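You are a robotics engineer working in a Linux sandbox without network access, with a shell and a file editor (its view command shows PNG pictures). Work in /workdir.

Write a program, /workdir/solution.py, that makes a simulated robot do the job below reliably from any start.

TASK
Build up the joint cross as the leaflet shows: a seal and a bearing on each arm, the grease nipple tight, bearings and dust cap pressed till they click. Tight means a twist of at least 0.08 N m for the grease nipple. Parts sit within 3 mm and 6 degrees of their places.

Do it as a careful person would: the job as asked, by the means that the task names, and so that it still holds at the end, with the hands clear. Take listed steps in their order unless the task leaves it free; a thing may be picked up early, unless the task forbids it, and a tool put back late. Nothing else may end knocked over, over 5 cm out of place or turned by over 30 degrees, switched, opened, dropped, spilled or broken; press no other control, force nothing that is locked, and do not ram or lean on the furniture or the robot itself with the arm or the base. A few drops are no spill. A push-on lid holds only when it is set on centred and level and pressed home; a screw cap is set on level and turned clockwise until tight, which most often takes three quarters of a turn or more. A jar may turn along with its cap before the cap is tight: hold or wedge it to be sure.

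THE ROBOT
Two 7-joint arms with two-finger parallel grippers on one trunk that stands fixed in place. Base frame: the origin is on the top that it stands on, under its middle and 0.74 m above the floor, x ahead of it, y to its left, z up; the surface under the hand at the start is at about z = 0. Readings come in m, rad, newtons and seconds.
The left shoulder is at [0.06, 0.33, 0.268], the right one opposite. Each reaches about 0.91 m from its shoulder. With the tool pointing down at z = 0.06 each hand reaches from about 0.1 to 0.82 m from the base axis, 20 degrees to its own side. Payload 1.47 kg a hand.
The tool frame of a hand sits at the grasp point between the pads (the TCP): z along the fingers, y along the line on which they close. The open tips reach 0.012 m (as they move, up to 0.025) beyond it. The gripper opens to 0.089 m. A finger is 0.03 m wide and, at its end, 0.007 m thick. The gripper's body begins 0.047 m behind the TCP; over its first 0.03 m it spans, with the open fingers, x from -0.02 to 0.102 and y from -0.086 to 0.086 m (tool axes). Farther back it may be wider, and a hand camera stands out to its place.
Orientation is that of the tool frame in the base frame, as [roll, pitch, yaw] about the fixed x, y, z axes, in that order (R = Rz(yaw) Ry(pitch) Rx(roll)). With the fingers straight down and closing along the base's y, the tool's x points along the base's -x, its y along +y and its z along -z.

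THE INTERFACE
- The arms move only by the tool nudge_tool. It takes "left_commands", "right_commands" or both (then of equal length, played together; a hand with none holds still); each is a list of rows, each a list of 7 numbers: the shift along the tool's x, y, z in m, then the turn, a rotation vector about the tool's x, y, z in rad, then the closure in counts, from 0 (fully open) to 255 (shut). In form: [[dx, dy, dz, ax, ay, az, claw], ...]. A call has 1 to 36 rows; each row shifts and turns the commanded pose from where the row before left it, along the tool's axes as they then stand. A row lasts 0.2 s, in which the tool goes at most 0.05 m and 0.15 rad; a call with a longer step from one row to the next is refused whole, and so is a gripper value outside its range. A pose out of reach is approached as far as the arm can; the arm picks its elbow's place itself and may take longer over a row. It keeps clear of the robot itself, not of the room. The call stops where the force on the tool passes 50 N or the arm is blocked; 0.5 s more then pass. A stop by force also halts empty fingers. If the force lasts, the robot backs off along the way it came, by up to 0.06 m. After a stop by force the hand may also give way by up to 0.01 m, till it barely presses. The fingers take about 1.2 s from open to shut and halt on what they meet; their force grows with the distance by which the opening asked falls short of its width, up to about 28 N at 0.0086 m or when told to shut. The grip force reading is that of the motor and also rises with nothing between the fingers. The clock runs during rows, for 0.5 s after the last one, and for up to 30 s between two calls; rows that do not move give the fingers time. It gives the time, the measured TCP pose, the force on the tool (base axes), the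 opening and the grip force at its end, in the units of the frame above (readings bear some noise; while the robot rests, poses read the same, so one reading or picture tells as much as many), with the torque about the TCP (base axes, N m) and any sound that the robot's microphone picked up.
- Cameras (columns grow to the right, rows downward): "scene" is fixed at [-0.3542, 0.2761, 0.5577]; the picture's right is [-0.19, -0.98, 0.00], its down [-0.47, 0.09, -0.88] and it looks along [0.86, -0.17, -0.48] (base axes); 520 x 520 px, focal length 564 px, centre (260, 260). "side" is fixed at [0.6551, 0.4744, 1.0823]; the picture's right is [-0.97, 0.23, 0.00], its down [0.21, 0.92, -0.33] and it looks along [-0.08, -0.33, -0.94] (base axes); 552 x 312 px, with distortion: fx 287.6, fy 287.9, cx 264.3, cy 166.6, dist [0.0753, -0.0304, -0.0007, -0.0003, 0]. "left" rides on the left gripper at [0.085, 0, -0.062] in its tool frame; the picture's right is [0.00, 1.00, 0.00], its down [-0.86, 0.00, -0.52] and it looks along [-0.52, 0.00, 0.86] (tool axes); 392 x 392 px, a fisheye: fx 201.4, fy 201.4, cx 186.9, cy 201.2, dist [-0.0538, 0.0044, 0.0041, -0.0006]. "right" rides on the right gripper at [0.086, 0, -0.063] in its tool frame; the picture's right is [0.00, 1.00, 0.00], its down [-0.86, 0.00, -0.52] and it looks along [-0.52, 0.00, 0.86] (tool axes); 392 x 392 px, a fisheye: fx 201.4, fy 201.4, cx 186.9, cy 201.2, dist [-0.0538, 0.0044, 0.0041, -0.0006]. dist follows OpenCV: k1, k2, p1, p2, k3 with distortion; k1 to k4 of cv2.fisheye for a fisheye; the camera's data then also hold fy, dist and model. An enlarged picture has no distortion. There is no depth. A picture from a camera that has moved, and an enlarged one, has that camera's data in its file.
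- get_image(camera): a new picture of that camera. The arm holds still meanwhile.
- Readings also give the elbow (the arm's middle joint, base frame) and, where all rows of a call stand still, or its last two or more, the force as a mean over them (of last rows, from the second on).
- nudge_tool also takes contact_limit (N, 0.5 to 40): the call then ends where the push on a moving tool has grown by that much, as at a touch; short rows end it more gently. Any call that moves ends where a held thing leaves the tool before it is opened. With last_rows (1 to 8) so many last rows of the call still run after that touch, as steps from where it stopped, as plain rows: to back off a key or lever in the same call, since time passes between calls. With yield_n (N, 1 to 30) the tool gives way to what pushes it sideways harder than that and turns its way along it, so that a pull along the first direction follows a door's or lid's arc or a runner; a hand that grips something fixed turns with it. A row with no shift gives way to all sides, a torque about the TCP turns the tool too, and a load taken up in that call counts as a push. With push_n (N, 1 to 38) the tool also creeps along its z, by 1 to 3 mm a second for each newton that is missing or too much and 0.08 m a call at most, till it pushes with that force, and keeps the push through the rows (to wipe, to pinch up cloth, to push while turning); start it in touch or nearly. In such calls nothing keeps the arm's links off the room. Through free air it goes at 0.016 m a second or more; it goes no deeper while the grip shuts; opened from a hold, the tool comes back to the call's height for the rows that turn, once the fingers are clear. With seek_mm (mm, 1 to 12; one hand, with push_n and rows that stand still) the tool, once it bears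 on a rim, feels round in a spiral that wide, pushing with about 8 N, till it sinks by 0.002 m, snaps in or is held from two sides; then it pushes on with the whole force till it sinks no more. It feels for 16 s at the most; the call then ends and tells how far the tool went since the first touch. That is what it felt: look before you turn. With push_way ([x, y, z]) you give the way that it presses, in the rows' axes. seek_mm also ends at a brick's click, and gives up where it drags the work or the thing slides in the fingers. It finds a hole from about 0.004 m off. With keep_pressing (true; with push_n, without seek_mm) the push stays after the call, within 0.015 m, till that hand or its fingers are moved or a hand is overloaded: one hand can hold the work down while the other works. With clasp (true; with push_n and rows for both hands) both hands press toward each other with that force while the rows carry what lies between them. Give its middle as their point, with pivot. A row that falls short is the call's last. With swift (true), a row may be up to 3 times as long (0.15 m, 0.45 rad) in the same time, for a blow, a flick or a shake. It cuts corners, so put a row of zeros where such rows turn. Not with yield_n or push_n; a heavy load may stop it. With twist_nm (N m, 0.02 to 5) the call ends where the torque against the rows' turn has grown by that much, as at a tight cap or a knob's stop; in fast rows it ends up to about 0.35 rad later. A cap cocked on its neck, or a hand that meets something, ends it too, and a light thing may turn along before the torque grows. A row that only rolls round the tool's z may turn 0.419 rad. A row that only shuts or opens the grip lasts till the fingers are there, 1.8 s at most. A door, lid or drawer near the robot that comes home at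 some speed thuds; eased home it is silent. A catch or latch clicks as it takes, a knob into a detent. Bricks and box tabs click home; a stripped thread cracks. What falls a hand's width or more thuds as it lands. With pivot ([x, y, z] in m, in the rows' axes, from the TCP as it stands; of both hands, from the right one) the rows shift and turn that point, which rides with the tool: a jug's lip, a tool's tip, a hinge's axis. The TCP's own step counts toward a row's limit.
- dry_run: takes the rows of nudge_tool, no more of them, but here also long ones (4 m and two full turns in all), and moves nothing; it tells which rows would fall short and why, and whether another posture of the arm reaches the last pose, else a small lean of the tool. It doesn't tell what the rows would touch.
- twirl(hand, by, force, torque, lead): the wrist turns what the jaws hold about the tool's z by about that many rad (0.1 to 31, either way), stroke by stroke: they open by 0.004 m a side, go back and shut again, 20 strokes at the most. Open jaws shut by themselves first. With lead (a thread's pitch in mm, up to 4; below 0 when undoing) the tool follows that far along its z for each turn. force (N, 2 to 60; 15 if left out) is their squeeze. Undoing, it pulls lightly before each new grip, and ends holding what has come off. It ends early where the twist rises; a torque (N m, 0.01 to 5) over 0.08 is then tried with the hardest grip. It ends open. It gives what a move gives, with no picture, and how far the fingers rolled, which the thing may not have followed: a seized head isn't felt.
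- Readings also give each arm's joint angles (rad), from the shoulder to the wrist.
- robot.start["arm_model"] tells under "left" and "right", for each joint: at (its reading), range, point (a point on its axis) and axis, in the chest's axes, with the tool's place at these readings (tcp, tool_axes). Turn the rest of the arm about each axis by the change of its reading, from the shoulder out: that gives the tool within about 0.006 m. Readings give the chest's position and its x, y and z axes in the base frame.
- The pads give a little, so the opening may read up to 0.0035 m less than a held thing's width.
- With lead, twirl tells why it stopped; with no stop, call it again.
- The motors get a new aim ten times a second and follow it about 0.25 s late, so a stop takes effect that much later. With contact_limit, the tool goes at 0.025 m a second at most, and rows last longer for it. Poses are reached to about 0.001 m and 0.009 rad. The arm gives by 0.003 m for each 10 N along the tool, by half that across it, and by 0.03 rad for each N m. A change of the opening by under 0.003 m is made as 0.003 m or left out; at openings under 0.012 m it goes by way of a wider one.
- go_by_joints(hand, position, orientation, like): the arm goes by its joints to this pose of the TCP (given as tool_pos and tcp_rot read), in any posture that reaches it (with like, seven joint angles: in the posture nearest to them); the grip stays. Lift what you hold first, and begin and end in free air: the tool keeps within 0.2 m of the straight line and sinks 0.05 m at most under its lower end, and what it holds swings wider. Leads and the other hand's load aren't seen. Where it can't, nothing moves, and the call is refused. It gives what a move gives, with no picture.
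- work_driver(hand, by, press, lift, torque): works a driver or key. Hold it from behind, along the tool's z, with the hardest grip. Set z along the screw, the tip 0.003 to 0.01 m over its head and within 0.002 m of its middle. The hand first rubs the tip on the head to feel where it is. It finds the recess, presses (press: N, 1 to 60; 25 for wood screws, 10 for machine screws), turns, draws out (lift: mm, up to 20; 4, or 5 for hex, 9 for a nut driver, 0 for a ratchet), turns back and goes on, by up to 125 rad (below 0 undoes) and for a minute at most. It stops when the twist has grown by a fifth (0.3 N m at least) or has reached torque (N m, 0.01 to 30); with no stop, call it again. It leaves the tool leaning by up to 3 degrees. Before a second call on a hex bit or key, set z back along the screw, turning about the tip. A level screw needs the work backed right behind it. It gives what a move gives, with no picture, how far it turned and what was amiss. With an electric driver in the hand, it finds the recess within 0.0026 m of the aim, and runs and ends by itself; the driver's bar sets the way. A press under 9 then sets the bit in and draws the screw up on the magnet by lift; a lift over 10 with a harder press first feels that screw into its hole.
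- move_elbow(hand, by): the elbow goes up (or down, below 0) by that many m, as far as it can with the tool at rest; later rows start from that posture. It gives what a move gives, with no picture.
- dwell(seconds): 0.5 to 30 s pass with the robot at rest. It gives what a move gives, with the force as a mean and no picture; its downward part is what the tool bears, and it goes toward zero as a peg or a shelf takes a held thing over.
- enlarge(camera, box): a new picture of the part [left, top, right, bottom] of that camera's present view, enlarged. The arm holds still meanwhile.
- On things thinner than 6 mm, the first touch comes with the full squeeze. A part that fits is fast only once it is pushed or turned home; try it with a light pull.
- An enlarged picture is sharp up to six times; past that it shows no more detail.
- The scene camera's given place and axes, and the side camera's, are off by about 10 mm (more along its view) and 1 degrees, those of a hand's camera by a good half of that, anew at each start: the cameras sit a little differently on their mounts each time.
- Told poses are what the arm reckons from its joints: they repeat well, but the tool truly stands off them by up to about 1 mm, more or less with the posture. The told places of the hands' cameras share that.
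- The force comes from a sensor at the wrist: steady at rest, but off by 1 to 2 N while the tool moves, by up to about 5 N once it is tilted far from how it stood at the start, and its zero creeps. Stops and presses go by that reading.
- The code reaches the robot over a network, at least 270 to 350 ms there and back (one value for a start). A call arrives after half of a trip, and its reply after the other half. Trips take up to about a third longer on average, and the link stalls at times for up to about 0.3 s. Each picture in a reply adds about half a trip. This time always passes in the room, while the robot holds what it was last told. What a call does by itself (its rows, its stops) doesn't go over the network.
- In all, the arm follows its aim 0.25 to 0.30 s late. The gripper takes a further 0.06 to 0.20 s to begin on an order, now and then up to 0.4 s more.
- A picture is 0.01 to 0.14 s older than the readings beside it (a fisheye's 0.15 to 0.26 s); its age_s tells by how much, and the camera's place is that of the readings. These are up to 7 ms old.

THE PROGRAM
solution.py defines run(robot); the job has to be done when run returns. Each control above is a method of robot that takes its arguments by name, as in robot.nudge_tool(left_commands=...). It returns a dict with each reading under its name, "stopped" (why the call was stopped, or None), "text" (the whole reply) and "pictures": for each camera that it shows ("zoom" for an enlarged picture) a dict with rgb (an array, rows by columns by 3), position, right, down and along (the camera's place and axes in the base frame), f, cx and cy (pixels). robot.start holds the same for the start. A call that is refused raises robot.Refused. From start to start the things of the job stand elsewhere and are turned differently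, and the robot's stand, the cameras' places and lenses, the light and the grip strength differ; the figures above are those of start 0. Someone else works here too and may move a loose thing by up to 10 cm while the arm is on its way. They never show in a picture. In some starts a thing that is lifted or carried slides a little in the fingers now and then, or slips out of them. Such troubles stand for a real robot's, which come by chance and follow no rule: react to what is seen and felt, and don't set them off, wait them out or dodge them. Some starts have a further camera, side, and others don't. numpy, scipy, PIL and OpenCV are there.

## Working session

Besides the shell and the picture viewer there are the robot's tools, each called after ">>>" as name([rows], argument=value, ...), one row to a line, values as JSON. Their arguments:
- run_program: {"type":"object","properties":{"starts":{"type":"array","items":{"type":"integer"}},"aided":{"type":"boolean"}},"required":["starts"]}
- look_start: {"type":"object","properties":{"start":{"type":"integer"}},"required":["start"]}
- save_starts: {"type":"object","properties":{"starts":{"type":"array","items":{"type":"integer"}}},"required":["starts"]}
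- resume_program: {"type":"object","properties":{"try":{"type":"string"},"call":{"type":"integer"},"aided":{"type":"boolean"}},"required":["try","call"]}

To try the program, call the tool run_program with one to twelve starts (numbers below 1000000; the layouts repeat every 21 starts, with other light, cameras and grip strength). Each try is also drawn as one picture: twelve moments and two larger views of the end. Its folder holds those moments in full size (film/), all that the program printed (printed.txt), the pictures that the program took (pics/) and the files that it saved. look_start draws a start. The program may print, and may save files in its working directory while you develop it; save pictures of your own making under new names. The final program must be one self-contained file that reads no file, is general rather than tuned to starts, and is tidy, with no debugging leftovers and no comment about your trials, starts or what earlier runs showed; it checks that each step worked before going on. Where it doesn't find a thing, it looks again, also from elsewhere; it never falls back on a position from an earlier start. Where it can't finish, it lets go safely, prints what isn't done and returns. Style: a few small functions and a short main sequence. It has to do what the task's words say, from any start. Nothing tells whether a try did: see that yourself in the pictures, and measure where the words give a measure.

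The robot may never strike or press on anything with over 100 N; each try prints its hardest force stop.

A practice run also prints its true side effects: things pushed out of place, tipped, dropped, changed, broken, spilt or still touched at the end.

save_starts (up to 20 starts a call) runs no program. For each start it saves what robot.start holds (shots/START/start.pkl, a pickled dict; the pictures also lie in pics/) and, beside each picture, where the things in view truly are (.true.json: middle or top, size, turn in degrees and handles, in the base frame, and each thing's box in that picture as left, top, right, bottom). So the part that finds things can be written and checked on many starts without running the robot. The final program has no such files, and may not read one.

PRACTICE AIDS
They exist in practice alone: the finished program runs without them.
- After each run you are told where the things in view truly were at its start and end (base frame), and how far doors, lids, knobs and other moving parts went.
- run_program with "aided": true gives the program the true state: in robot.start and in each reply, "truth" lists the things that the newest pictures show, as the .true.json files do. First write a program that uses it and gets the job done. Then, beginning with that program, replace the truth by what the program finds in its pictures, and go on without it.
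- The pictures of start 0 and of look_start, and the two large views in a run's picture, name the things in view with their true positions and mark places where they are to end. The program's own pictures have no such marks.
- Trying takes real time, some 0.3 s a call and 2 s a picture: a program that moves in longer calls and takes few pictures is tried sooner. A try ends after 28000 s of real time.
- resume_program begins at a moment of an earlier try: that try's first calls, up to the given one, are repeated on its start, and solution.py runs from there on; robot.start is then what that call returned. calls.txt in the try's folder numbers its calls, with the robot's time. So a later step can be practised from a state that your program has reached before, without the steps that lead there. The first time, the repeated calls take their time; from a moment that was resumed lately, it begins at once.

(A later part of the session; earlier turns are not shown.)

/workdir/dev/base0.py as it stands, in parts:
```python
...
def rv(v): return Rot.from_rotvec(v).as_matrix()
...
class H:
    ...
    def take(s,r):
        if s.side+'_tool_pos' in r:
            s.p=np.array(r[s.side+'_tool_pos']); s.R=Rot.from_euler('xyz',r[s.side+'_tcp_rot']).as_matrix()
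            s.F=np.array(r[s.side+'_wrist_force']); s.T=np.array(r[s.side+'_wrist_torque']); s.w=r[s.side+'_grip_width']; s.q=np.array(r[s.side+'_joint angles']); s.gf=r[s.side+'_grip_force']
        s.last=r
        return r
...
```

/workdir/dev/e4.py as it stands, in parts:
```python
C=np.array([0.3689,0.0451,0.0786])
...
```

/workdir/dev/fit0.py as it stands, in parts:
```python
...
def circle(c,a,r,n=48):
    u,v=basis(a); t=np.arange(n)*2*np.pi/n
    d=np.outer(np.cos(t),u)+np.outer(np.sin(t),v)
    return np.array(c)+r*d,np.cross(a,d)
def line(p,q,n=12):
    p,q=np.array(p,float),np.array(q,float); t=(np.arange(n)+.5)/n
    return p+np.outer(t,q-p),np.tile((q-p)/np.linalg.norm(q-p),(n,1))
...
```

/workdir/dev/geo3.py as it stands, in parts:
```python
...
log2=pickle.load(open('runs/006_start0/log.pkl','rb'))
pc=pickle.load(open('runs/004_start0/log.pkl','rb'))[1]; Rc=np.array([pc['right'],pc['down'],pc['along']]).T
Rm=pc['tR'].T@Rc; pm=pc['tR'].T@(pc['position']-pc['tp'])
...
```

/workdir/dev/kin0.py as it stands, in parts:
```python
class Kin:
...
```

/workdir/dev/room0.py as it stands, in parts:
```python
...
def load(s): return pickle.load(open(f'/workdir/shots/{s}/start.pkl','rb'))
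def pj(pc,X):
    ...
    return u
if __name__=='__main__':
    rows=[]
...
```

View /workdir/dev/t.png

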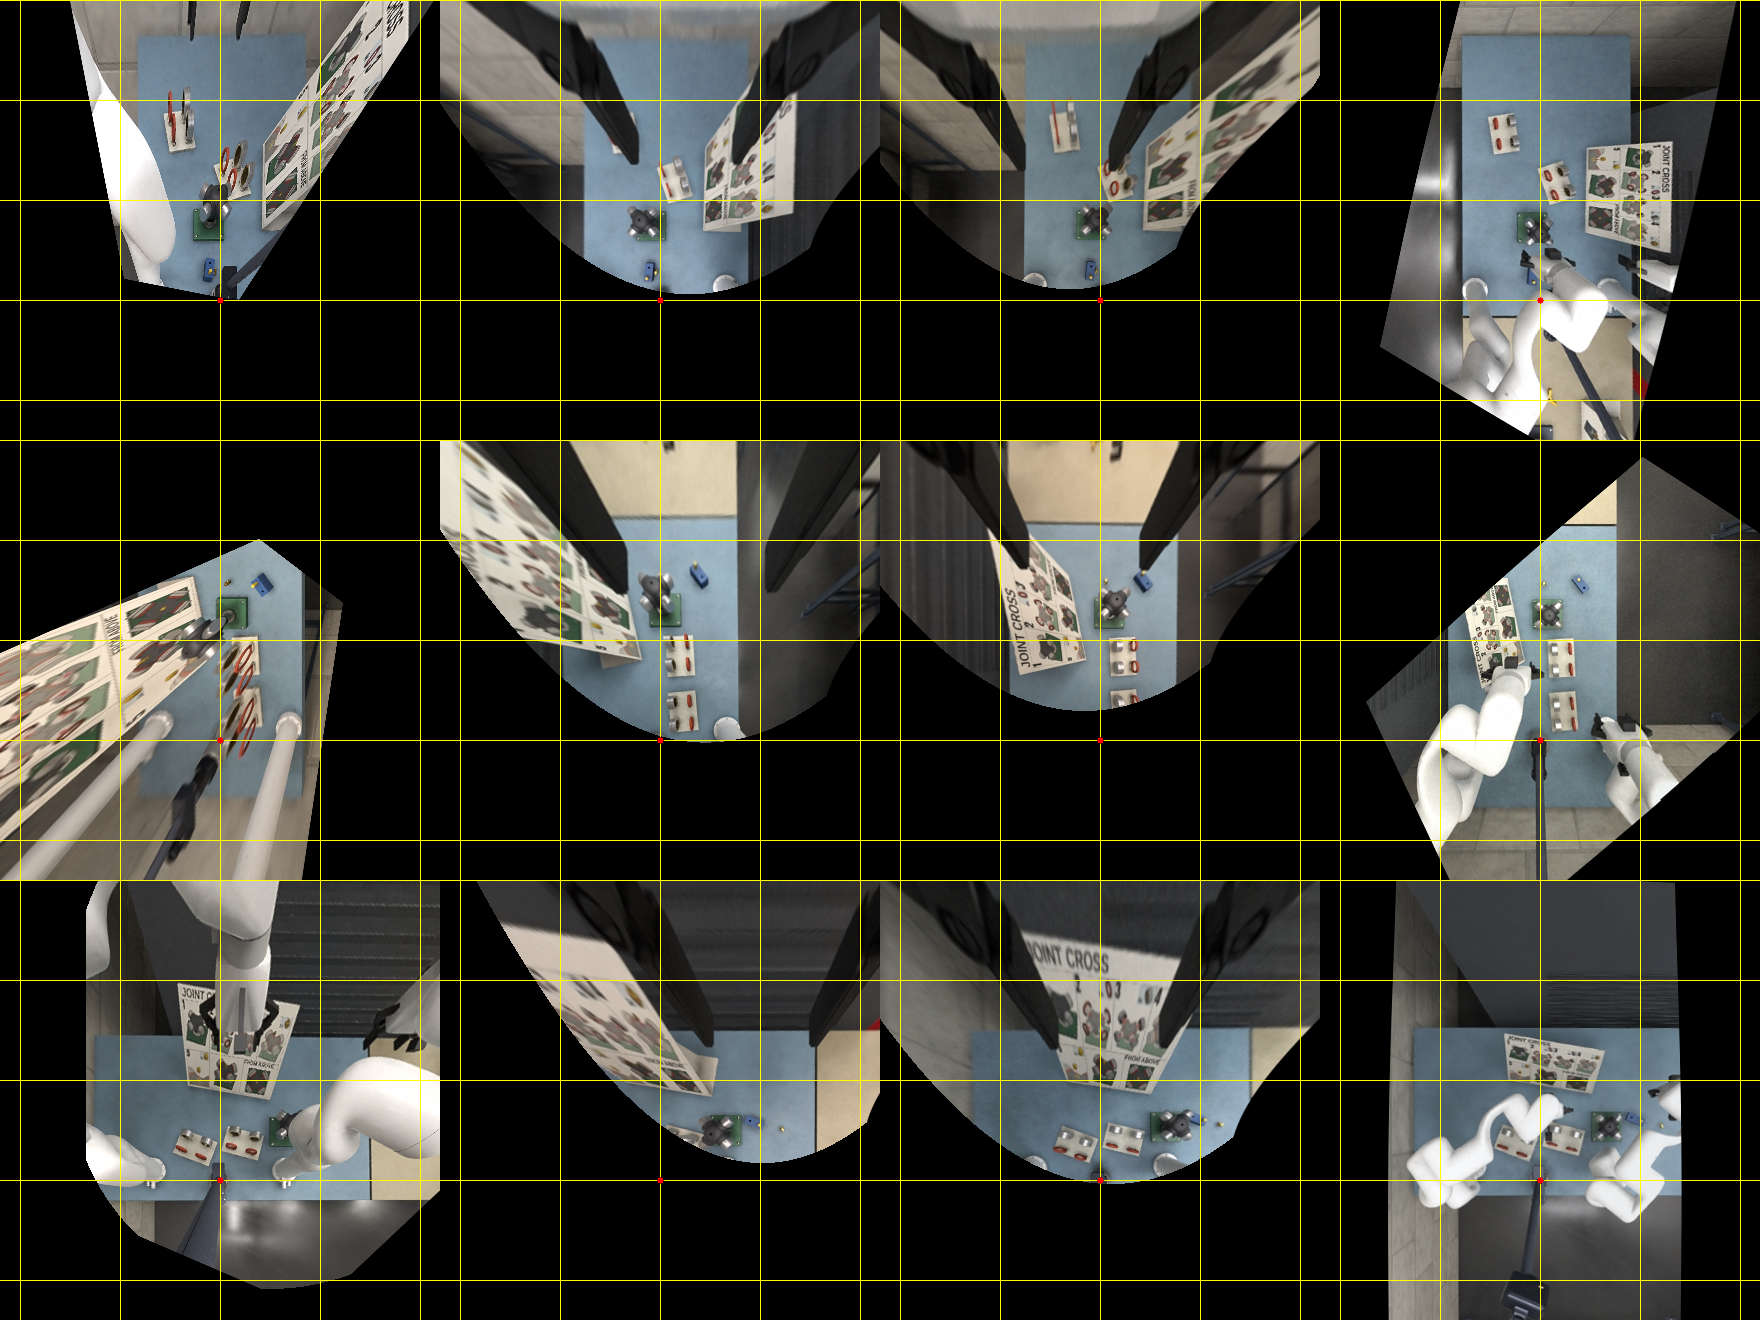

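```bash
cd /workdir; cat > dev/carve.py <<'E'
import sys; sys.path.insert(0,'/workdir/dev')
from room0 import *
exec(open('dev/kin0.py').read())
# canonical frames: modified DH of the arm, zero pose = straight up
def dh(q,base):
    T=np.eye(4); T[:3,3]=base; out=[]
    for (a,al,d),th in zip([(0,0,.268),(0,-90,0),(0,90,.293),(.0525,90,0),(.0775,90,.3425),(0,90,0),(.076,-90,.097)],q):
        A=np.eye(4); A[:3,:3]=rv([np.radians(al),0,0]); A[0,3]=a
        B=np.eye(4); B[:3,:3]=rv([0,0,th]); B[2,3]=d
        T=T@A@B; out.append(T)
    return out
st=load(0)
for side,y in (('left',.33),('right',-.33)):
    K=Kin(st,side); q=K.at
    best=[]
    for sg in np.array(np.meshgrid(*[[1,-1]]*4)).reshape(4,-1).T:
        s=np.array([sg[0],1,sg[1],1,sg[2],1,sg[3]]); F=dh(q*s,[.06,y,0])
        e=sum(np.linalg.norm(F[i][:3,2]*s[i]-K.ax[i]) for i in range(7)); best.append((e,s.tolist(),F[6][:3,3]+F[6][:3,2]*.15-K.tcp,F[6][:3,:3].T@K.R0))
    print(side,min(best,key=lambda b:b[0]))
E
python3 dev/carve.py
```

```text
left (np.float64(4.403634015631917), [-1, 1, -1, 1, -1, 1, -1], array([-0.0088,  0.0997,  0.5304]), array([[ 0.5919, -0.4302,  0.6816],
       [-0.1702,  0.7598,  0.6274],
       [-0.7878, -0.4874,  0.3766]]))
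right (np.float64(3.6724194648880397), [1, 1, 1, 1, 1, 1, 1], array([ 0.0016, -0.016 ,  0.3749]), array([[ 0.7666,  0.1838,  0.6153],
       [ 0.1266,  0.8961, -0.4255],
       [-0.6295,  0.404 ,  0.6637]]))
```

```bash
cd /workdir; cat > dev/carve.py <<'E'
import sys; sys.path.insert(0,'/workdir/dev')
from room0 import *
exec(open('dev/kin0.py').read())
def dh(q,side):
    s=-1 if side=='left' else 1
    q=np.array(q)*[s,1,s,-1,s,1,s]+[0,0,0,np.pi,0,0,0]
    T=np.eye(4); T[:3,3]=[.06,-s*.33,0]; out=[]
    for (a,al,d),th in zip([(0,0,.268),(0,-90,0),(0,90,.293),(.0525,90,0),(.0775,90,.3425),(0,90,0),(.076,-90,.097)],q):
        A=np.eye(4); A[:3,:3]=rv([np.radians(al),0,0]); A[0,3]=a
        B=np.eye(4); B[:3,:3]=rv([0,0,th]); B[2,3]=d
        T=T@A@B; out.append(T)
    return out
if __name__=='__main__':
  st=load(0)
  for side in ('left','right'):
    K=Kin(st,side); F=dh(K.at,side)
    print(side,F[6][:3,3]+F[6][:3,2]*.15-K.tcp,(F[6][:3,:3].T@K.R0).round(3).tolist())
  views=[]
  for s in range(20):
    st=load(s)
    for c in ('scene','side'): views.append((st['pictures'][c],{h:dh(st[h+'_joint angles'],h) for h in ('left','right')}))
  for pc in pickle.load(open('runs/004_start0/log.pkl','rb')):
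    if 'cam' in pc: views.append((pc,{'left':dh(pc['q'],'left')}))
  g=np.arange(-0.2,0.2001,0.005); tiles=[]
  cen={0:[0,0,-.05],1:[0,-.1,0],2:[0,0,-.05],3:[0.03,-.1,0],4:[0,0,-.1],5:[0.03,0.03,0],6:[0,0,.03]}
  G=np.stack(np.meshgrid(g,g,g,indexing='ij'),-1).astype('f4')
  for i in range(7):
    n=np.zeros(G.shape[:3]); out=n.copy(); P=G+cen[i]
    for pc,Fs in views:
        im=pc['rgb'].astype('f4'); im=cv2.GaussianBlur(im,(0,0),1)
        free=((im[...,2]-im[...,0])>0.2*im[...,2])|(im.max(2)<(85 if i<6 else -1))
        for F in Fs.values():
            u=np.round(pj(pc,P@F[i][:3,:3].T+F[i][:3,3])).astype(int); h,w=free.shape
            ok=(u[...,0]>=0)&(u[...,0]<w)&(u[...,1]>=0)&(u[...,1]<h)
            n+=ok; out+=ok&free[u[...,1].clip(0,h-1),u[...,0].clip(0,w-1)]
    occ=1-np.clip(out/np.maximum(n,1)/0.25,0,1); occ[n<10]=0
    np.save(f'/tmp/occ{i}.npy',occ); col=[]
    for ax,(a,b) in ((2,(0,1)),(1,(0,2)),(0,(1,2))):
        im=cv2.resize((occ.max(ax).T*255).astype('u1'),(243,243),interpolation=cv2.INTER_NEAREST); im=cv2.cvtColor(im,cv2.COLOR_GRAY2BGR)
        for k in np.arange(-.4,.41,.05):
            x=int((k-cen[i][a]+.2025)*600); y=int((k-cen[i][b]+.2025)*600); c=(0,0,255) if abs(k)<1e-6 else (200,120,0)
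            cv2.line(im,(x,0),(x,243),c,1); cv2.line(im,(0,y),(243,y),c,1)
        cv2.putText(im,f"L{i+1} {'xyz'[a]}> {'xyz'[b]}v",(3,14),0,.5,(0,255,255),1); col.append(im)
    tiles.append(np.vstack(col))
  cv2.imwrite('dev/t.png',np.hstack(tiles))
E
time python3 dev/carve.py
```

```text
left [-0.0001 -0.     -0.0001] [[1.0, 0.0, 0.0], [-0.0, 1.0, 0.0], [-0.0, -0.0, 1.0]]
right [-0.0002  0.0001 -0.0001] [[1.0, -0.0, 0.0], [0.0, 1.0, 0.0], [-0.0, -0.0, 1.0]]
real	0m32.131s
user	0m29.656s
sys	0m2.610s
```

View /workdir/dev/t.png

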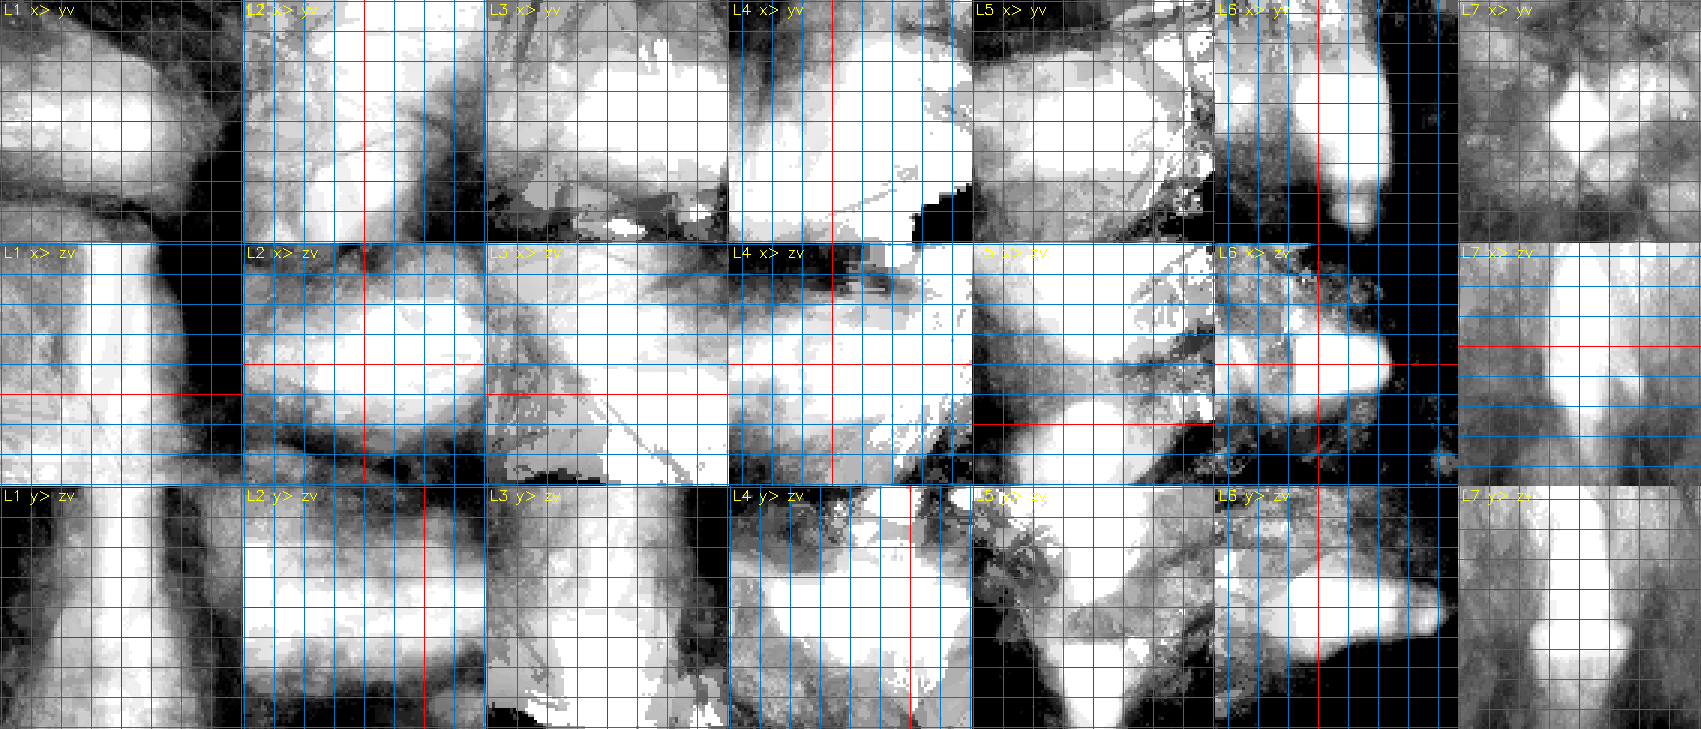

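```bash
cd /workdir; cat > dev/caps.py <<'E'
import sys; sys.path.insert(0,'/workdir/dev')
from carve import *
CH=[(0,0.048,[(0,0,-0.23),(0,0,0),(0,0.07,0)]),
(1,0.048,[(0,0,0.085),(0,-0.07,0.085),(0,-0.13,0.01),(0,-0.19,0)]),
(2,0.045,[(0,0,-0.1),(0.0525,0,0),(0.0525,-0.06,0)]),
(3,0.045,[(0,0,0.085),(0.05,-0.05,0.08),(0.0775,-0.11,0.01),(0.0775,-0.17,0)]),
(4,0.038,[(0,0,-0.17),(0,0.0,-0.13),(0,0.055,-0.07),(0,0.055,0)]),
(5,0.042,[(0,0,0),(0.076,0,0),(0.076,0.08,0)]),
(6,0.04,[(0,0,0),(0,0,0.06)]),
(6,0.024,[(0.086,0,0.088),(0.086,0,0.088)])]
if len(sys.argv)>1: exec(open(sys.argv[1]).read())
def overlay(pc,Fs,s):
    im=cv2.resize(pc['rgb'][:,:,::-1],None,fx=s,fy=s,interpolation=cv2.INTER_CUBIC)
    cols=[(0,0,255),(0,200,0),(255,0,0),(0,160,255),(255,0,255),(200,200,0),(0,255,255)]
    for F in Fs:
        for i,r,pts in CH:
            m=np.zeros(im.shape[:2],'u1'); pts=np.array(pts,float)
            for a,b in zip(pts,pts[1:]):
                for t in np.linspace(0,1,12):
                    X=F[i][:3,:3]@(a+(b-a)*t)+F[i][:3,3]; u=(pj(pc,X[None])[0]+.5)*s
                    if u[0]>-90*s: cv2.circle(m,tuple(int(v) for v in u),int(r*pc['f']*s/((X-pc['position'])@pc['along'])),255,-1)
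            cv2.drawContours(im,cv2.findContours(m,cv2.RETR_EXTERNAL,cv2.CHAIN_APPROX_NONE)[0],-1,cols[i],1)
    return im
if __name__=='__main__':
    ims=[]
    for s,c,crop in ((1,'scene',(220,20,520,420)),(16,'side',(130,0,400,230)),(14,'side',(150,0,340,312)),(12,'side',(0,0,552,312)),(6,'side',(0,0,552,312))):
        st=load(s); pc=st['pictures'][c]; k=600/(crop[3]-crop[1]) if s in(1,16,14) else 1.6
        im=overlay(pc,[dh(st[h+'_joint angles'],h) for h in ('left','right')],k)
        ims.append(im[int(crop[1]*k):int(crop[3]*k),int(crop[0]*k):int(crop[2]*k)])
    a=np.hstack([i[:598] for i in ims[:3]]); b=np.hstack(ims[3:]); W=max(a.shape[1],b.shape[1])
    cv2.imwrite('dev/t.png',np.vstack([np.pad(x,((0,0),(0,W-x.shape[1]),(0,0))) for x in (a,b)]))
E
python3 dev/caps.py
```

```text
(no output)
```

View /workdir/dev/t.png

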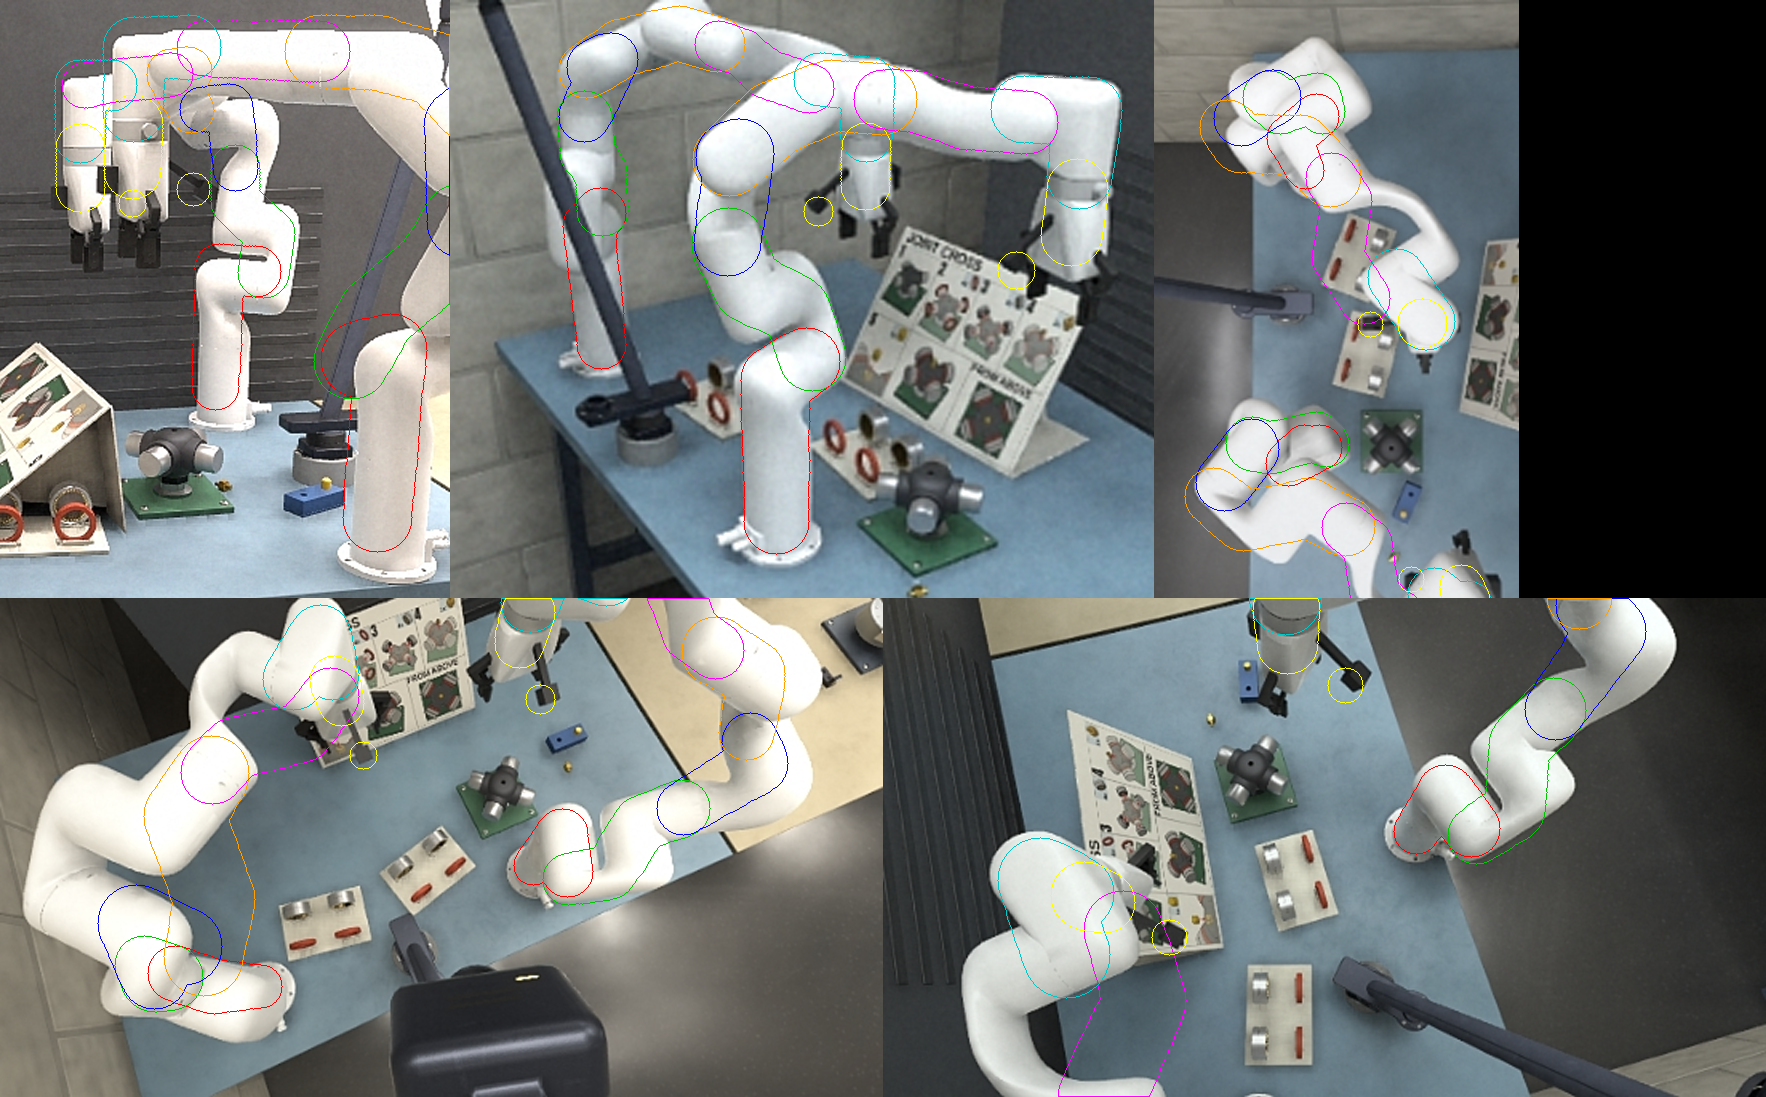

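```bash
cd /workdir; cat > dev/capfit.py <<'E'
import sys; sys.path.insert(0,'/workdir/dev')
import caps
from caps import *
def dh2(q,side):
    F=dh(q,'right'); M=np.diag([1,-1,1,1.])
    return [M@f for f in F] if side=='left' else F
CH=[(0,[(0,0,-0.23,.048),(0,0,0,.048),(0,0.08,0,.048)]),
(1,[(0,0,0.1,.046),(0,-0.1,0.1,.046),(0,-0.11,0.0,.046),(0,-0.19,0,.046)]),
(2,[(0,0,-0.1,.045),(0.0525,0,0,.045),(0.0525,-0.07,0,.045)]),
(3,[(0,0,0.1,.045),(0.07,-0.07,0.1,.045),(0.0775,-0.08,0.0,.045),(0.0775,-0.17,0,.045)]),
(4,[(0,0,-0.17,.04),(0,-0.03,-0.12,.03),(0,-0.08,-0.07,.028),(0,-0.08,0,.038)]),
(5,[(0,0,0.06,.038),(0,0,0,.042),(0.076,0,0,.042),(0.076,0.08,0,.04)]),
(6,[(0,0,0,.04),(0,0,0.06,.04)])]
views=[]
for s in range(20):
    st=load(s)
    for c in ('scene','side'):
        pc=st['pictures'][c]; im=cv2.GaussianBlur(pc['rgb'].astype('f4'),(0,0),0.7); mx=im.max(2); mn=im.min(2)
        free=((im[...,2]-im[...,0])>0.2*im[...,2])|(mx<85); white=(mn>135)&(mx-mn<0.13*mx)
        views.append([pc,[dh2(st[h+'_joint angles'],h) for h in ('left','right')],(white*1.-free*1.).astype('f4'),np.zeros(2)])
link=[];W=[];n=sum(len(p) for _,p in CH);k=0
for i,p in CH:
    for j in range(len(p)-1):
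        for t in np.linspace(0,1,12 if i==0 and j==0 else 6):
            w=np.zeros(n); w[k+j]=1-t; w[k+j+1]=t; W.append(w); link.append(i)
    k+=len(p)
W=np.array(W); x=np.array([q for _,p in CH for q in p],float); x0=x.copy()
def mask(v,x):
    pc,Fs,sc,sh=v; S=W@x; m=np.zeros(sc.shape,'u1')
    for F in Fs:
        F=np.array(F)[link]; X=np.einsum('nij,nj->ni',F[:,:3,:3],S[:,:3])+F[:,:3,3]; u=pj(pc,X); d=X-pc['position']; z=d@pc['along']
        r=S[:,3]*pc['f']/z*np.sqrt(np.linalg.norm(d,axis=1)/np.abs(z))
        for a,b in zip(u,r):
            if a[0]!=-100 and b>0: cv2.circle(m,(int((a[0]+sh[0])*8),int((a[1]+sh[1])*8)),int(b*8),1,-1,8,3)
    return m
def sc1(v,x): return cv2.mean(v[2],mask(v,x))[0]*1. if 0 else float((v[2]*mask(v,x)).sum())/v[0]['f']**2
def score(x): return sum(sc1(v,x) for v in views)-((x-x0)**2).sum()*2
for st in (0.012,0.008,0.005,0.003):
    for v in views:
        for it in range(3):
            c=[]; b=v[3].copy()
            for d in ((0,0),(2,0),(-2,0),(0,2),(0,-2)): v[3]=b+d; c.append((sc1(v,x),d))
            v[3]=b+max(c)[1]
    best=score(x)
    for i in range(n):
        for j in range(4):
            for sg in (1,-1):
                while True:
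                    y=x.copy(); y[i,j]+=sg*st*(.4 if j==3 else 1); s=score(y)
                    if s<=best: break
                    best,x=s,y
    print(best)
k=0
for i,p in CH: print(i,x[k:k+len(p)].round(3).tolist()); k+=len(p)
ims=[]
for s,c in ((1,0),(16,1),(14,1),(12,1),(6,1),(4,1)):
    v=views[2*s+c]; im=v[0]['rgb'][:,:,::-1].copy(); cv2.drawContours(im,cv2.findContours(mask(v,x),cv2.RETR_LIST,cv2.CHAIN_APPROX_NONE)[0],-1,(0,0,255),1)
    ims.append(cv2.resize(im[:312] if c==0 else im,(552,312)))
cv2.imwrite('dev/t.png',np.vstack([np.hstack(ims[:3]),np.hstack(ims[3:])]))
E
time python3 dev/capfit.py
```

```text
5.390691003029943
5.58053548195686
5.63046386288955
5.658847060298606
0 [[0.0, 0.0, -0.254, 0.054], [-0.007, -0.002, 0.021, 0.051], [-0.003, 0.061, 0.006, 0.055]]
1 [[0.004, 0.006, 0.076, 0.048], [0.0, -0.116, 0.076, 0.048], [-0.024, -0.111, 0.008, 0.062], [0.064, -0.214, 0.032, 0.066]]
2 [[-0.017, 0.008, -0.081, 0.056], [0.045, 0.024, 0.005, 0.046], [0.041, -0.065, -0.011, 0.049]]
3 [[0.001, 0.0, 0.064, 0.044], [0.07, -0.069, 0.063, 0.055], [0.088, -0.066, 0.003, 0.049], [0.09, -0.181, 0.0, 0.049]]
4 [[-0.016, 0.028, -0.141, 0.045], [0.003, -0.012, -0.138, 0.01], [0.001, -0.074, -0.066, -0.016], [0.007, -0.033, 0.011, 0.03]]
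5 [[-0.006, -0.012, 0.036, 0.029], [-0.029, -0.012, -0.048, 0.047], [0.064, -0.016, 0.003, 0.044], [0.064, 0.122, -0.005, 0.041]]
6 [[0.005, 0.012, 0.021, 0.037], [0.009, 0.008, 0.072, 0.039]]
real	0m45.339s
user	0m45.365s
sys	0m0.140s
```

View /workdir/dev/t.png

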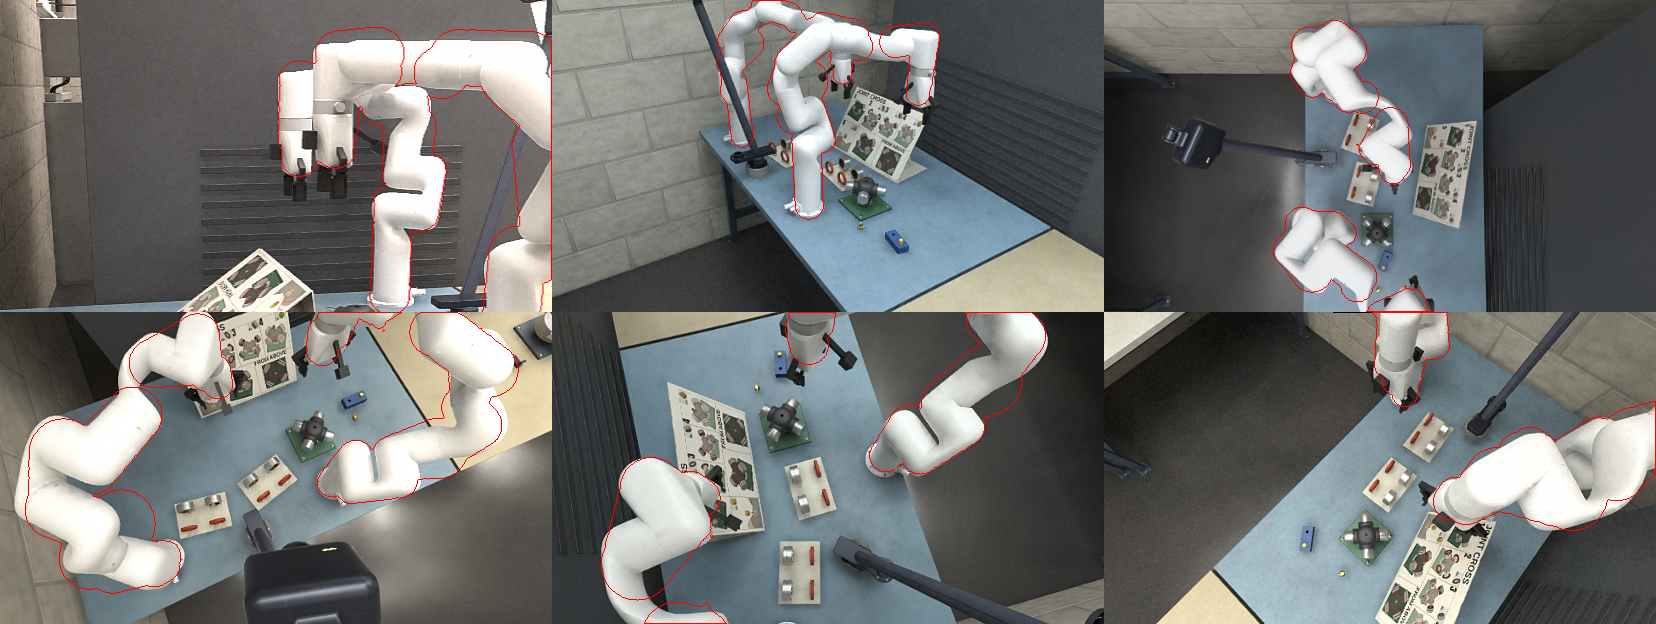

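```bash
cd /workdir; python3 - <<'E'
s=open('dev/capfit.py').read()
s=s.replace("(4,[(0,0,-0.17,.04),(0,-0.03,-0.12,.03),(0,-0.08,-0.07,.028),(0,-0.08,0,.038)])","(4,[(0,0,-0.17,.04),(0,0.03,-0.12,.03),(0,0.08,-0.07,.028),(0,0.07,0,.038)])").replace("(5,[(0,0,0.06,.038),","(5,[(0,0,-0.05,.04),")
s=s.replace("(0,0,0.1,.046),(0,-0.1,0.1,.046)","(0,0,0.075,.046),(0,-0.1,0.075,.046)").replace("(0,0.08,0,.048)","(0,0.06,0,.048)").replace("(0,0,0.1,.045),(0.07,-0.07,0.1,.045)","(0,0,0.065,.045),(0.07,-0.07,0.065,.045)")
s=s.replace("((x-x0)**2).sum()*2","((x-x0)**2).sum()*12")
s=s.replace("    for i in range(n):\n","    for i in [1,2,3,4,5,7,8,9,10,11,12,13,14,15,16,17,18,19,20]:\n")
open('dev/capfit.py','w').write(s)
E
python3 dev/capfit.py
```

```text
5.476989827035036
5.607316589098195
5.647139309756911
5.663401837519589
0 [[0.0, 0.0, -0.23, 0.048], [0.0, -0.009, 0.004, 0.051], [0.004, 0.068, 0.0, 0.051]]
1 [[0.003, -0.003, 0.069, 0.051], [0.0, -0.112, 0.067, 0.054], [-0.008, -0.106, 0.002, 0.053], [0.0, -0.19, 0.0, 0.046]]
2 [[0.004, 0.009, -0.095, 0.069], [0.052, 0.024, 0.008, 0.045], [0.044, -0.072, -0.007, 0.044]]
3 [[-0.003, 0.0, 0.065, 0.045], [0.084, -0.074, 0.065, 0.048], [0.078, -0.08, 0.008, 0.053], [0.074, -0.182, 0.0, 0.045]]
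4 [[0.009, 0.0, -0.17, 0.045], [0.0, 0.042, -0.12, 0.025], [0.004, 0.073, -0.065, 0.018], [0.006, 0.058, 0.0, 0.032]]
5 [[0.0, 0.01, -0.05, 0.041], [0.005, -0.007, 0.012, 0.045], [0.076, -0.008, 0.0, 0.041], [0.076, 0.08, 0.0, 0.04]]
6 [[0.0, 0.0, 0.0, 0.04], [0.0, 0.0, 0.06, 0.04]]
```

View /workdir/dev/t.png

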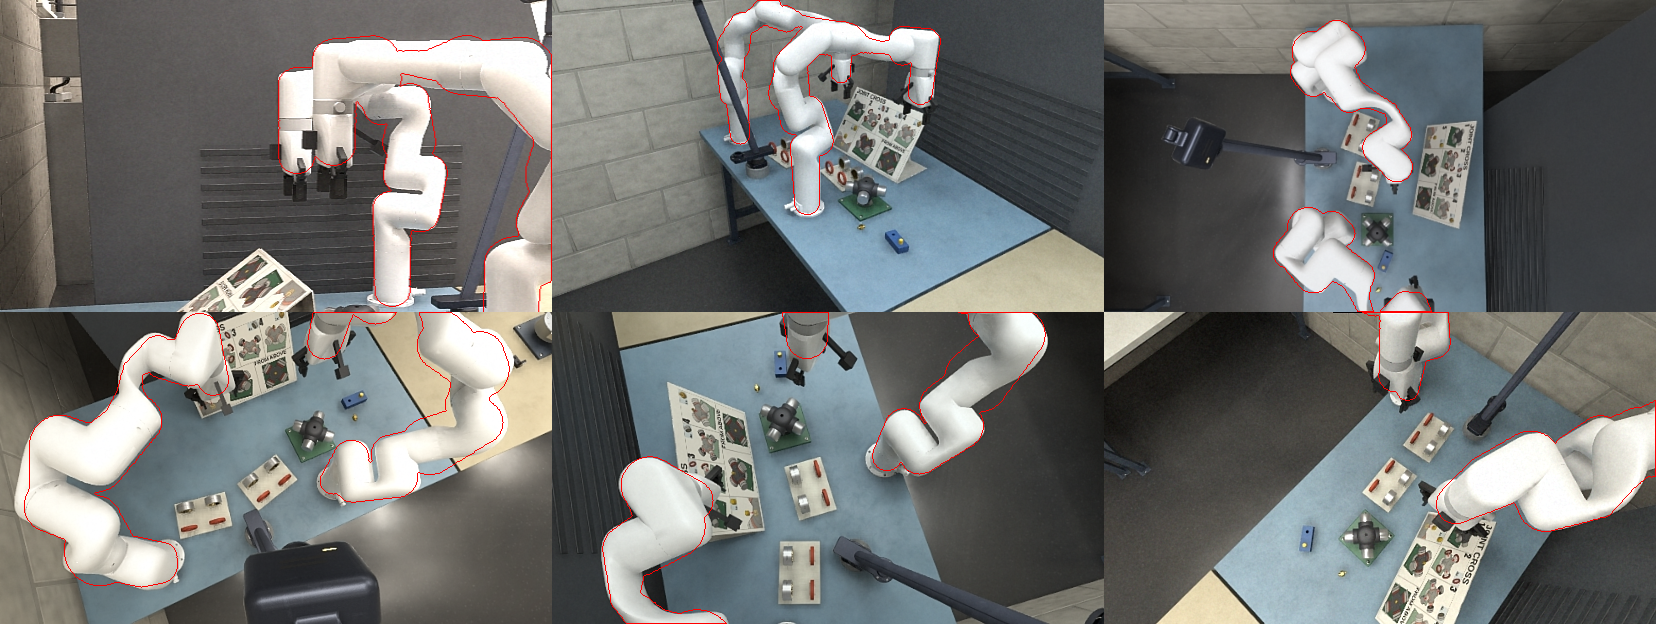

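```bash
cd /workdir
cat > dev/col.py <<'E'
import sys,json,glob; sys.path.insert(0,'/workdir/dev')
from room0 import *
def things(s):
    d={}
    for f in sorted(glob.glob(f'/workdir/shots/{s}/pics/*.true.json')):
        for t in json.load(open(f))['things']: d[(t['name'],tuple(t['centre']))]=t
    return list(d.values())
def chroma(rgb):
    im=np.log(cv2.GaussianBlur(rgb.astype('f4'),(0,0),0.6)+8)
    return np.dstack([im[...,0]-im[...,1],im[...,2]-im[...,1],im[...,1]])
if __name__=='__main__':
    H=np.zeros((2,500,500,3)); N=np.zeros((2,500,500)); tt=[]
    for s in range(20):
        st=load(s)
        for c,pc in st['pictures'].items():
            ch=chroma(pc['rgb']); m=(ch[...,1]-ch[...,0]>0.2)&(ch[...,2]>4)
            T=np.median(ch[m],0); tt.append(T); d=ch-T
            for k,(a,b) in enumerate((((d[...,0]+.8)*180,(1-d[...,1])*180),((d[...,0]-d[...,1]+1.2)*120,(1.2-d[...,2])*140))):
                a=a.astype(int).clip(0,499); b=b.astype(int).clip(0,499)
                np.add.at(N[k],(b,a),1); np.add.at(H[k],(b,a),pc['rgb'][...,::-1])
    print(np.mean(tt,0),np.std(tt,0),np.min(tt,0),np.max(tt,0))
    ims=[]
    for k in range(2):
        im=H[k]/np.maximum(N[k],1)[...,None]; im[N[k]<3]=255
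        d=cv2.applyColorMap((np.log1p(N[k])*24).clip(0,255).astype('u1'),cv2.COLORMAP_JET)
        for x in (im,d):
            x=x.astype('u1')
            for g in np.arange(-3,3,.5):
                xx=int((g+.8)*180 if k==0 else (g+1.2)*120); yy=int((1-g)*180 if k==0 else (1.2-g)*140); c=(0,0,0) if g==0 else (160,160,160)
                cv2.line(x,(xx,0),(xx,500),c,1); cv2.line(x,(0,yy),(500,yy),c,1)
            ims.append(x)
    cv2.imwrite('dev/t.png',np.hstack(ims[:3]))
E
python3 dev/col.py
```

```text
[-0.1649  0.1002  4.8951] [0.0257 0.0486 0.1749] [-0.3041  0.0411  4.1017] [-0.1227  0.3314  5.3436]
```

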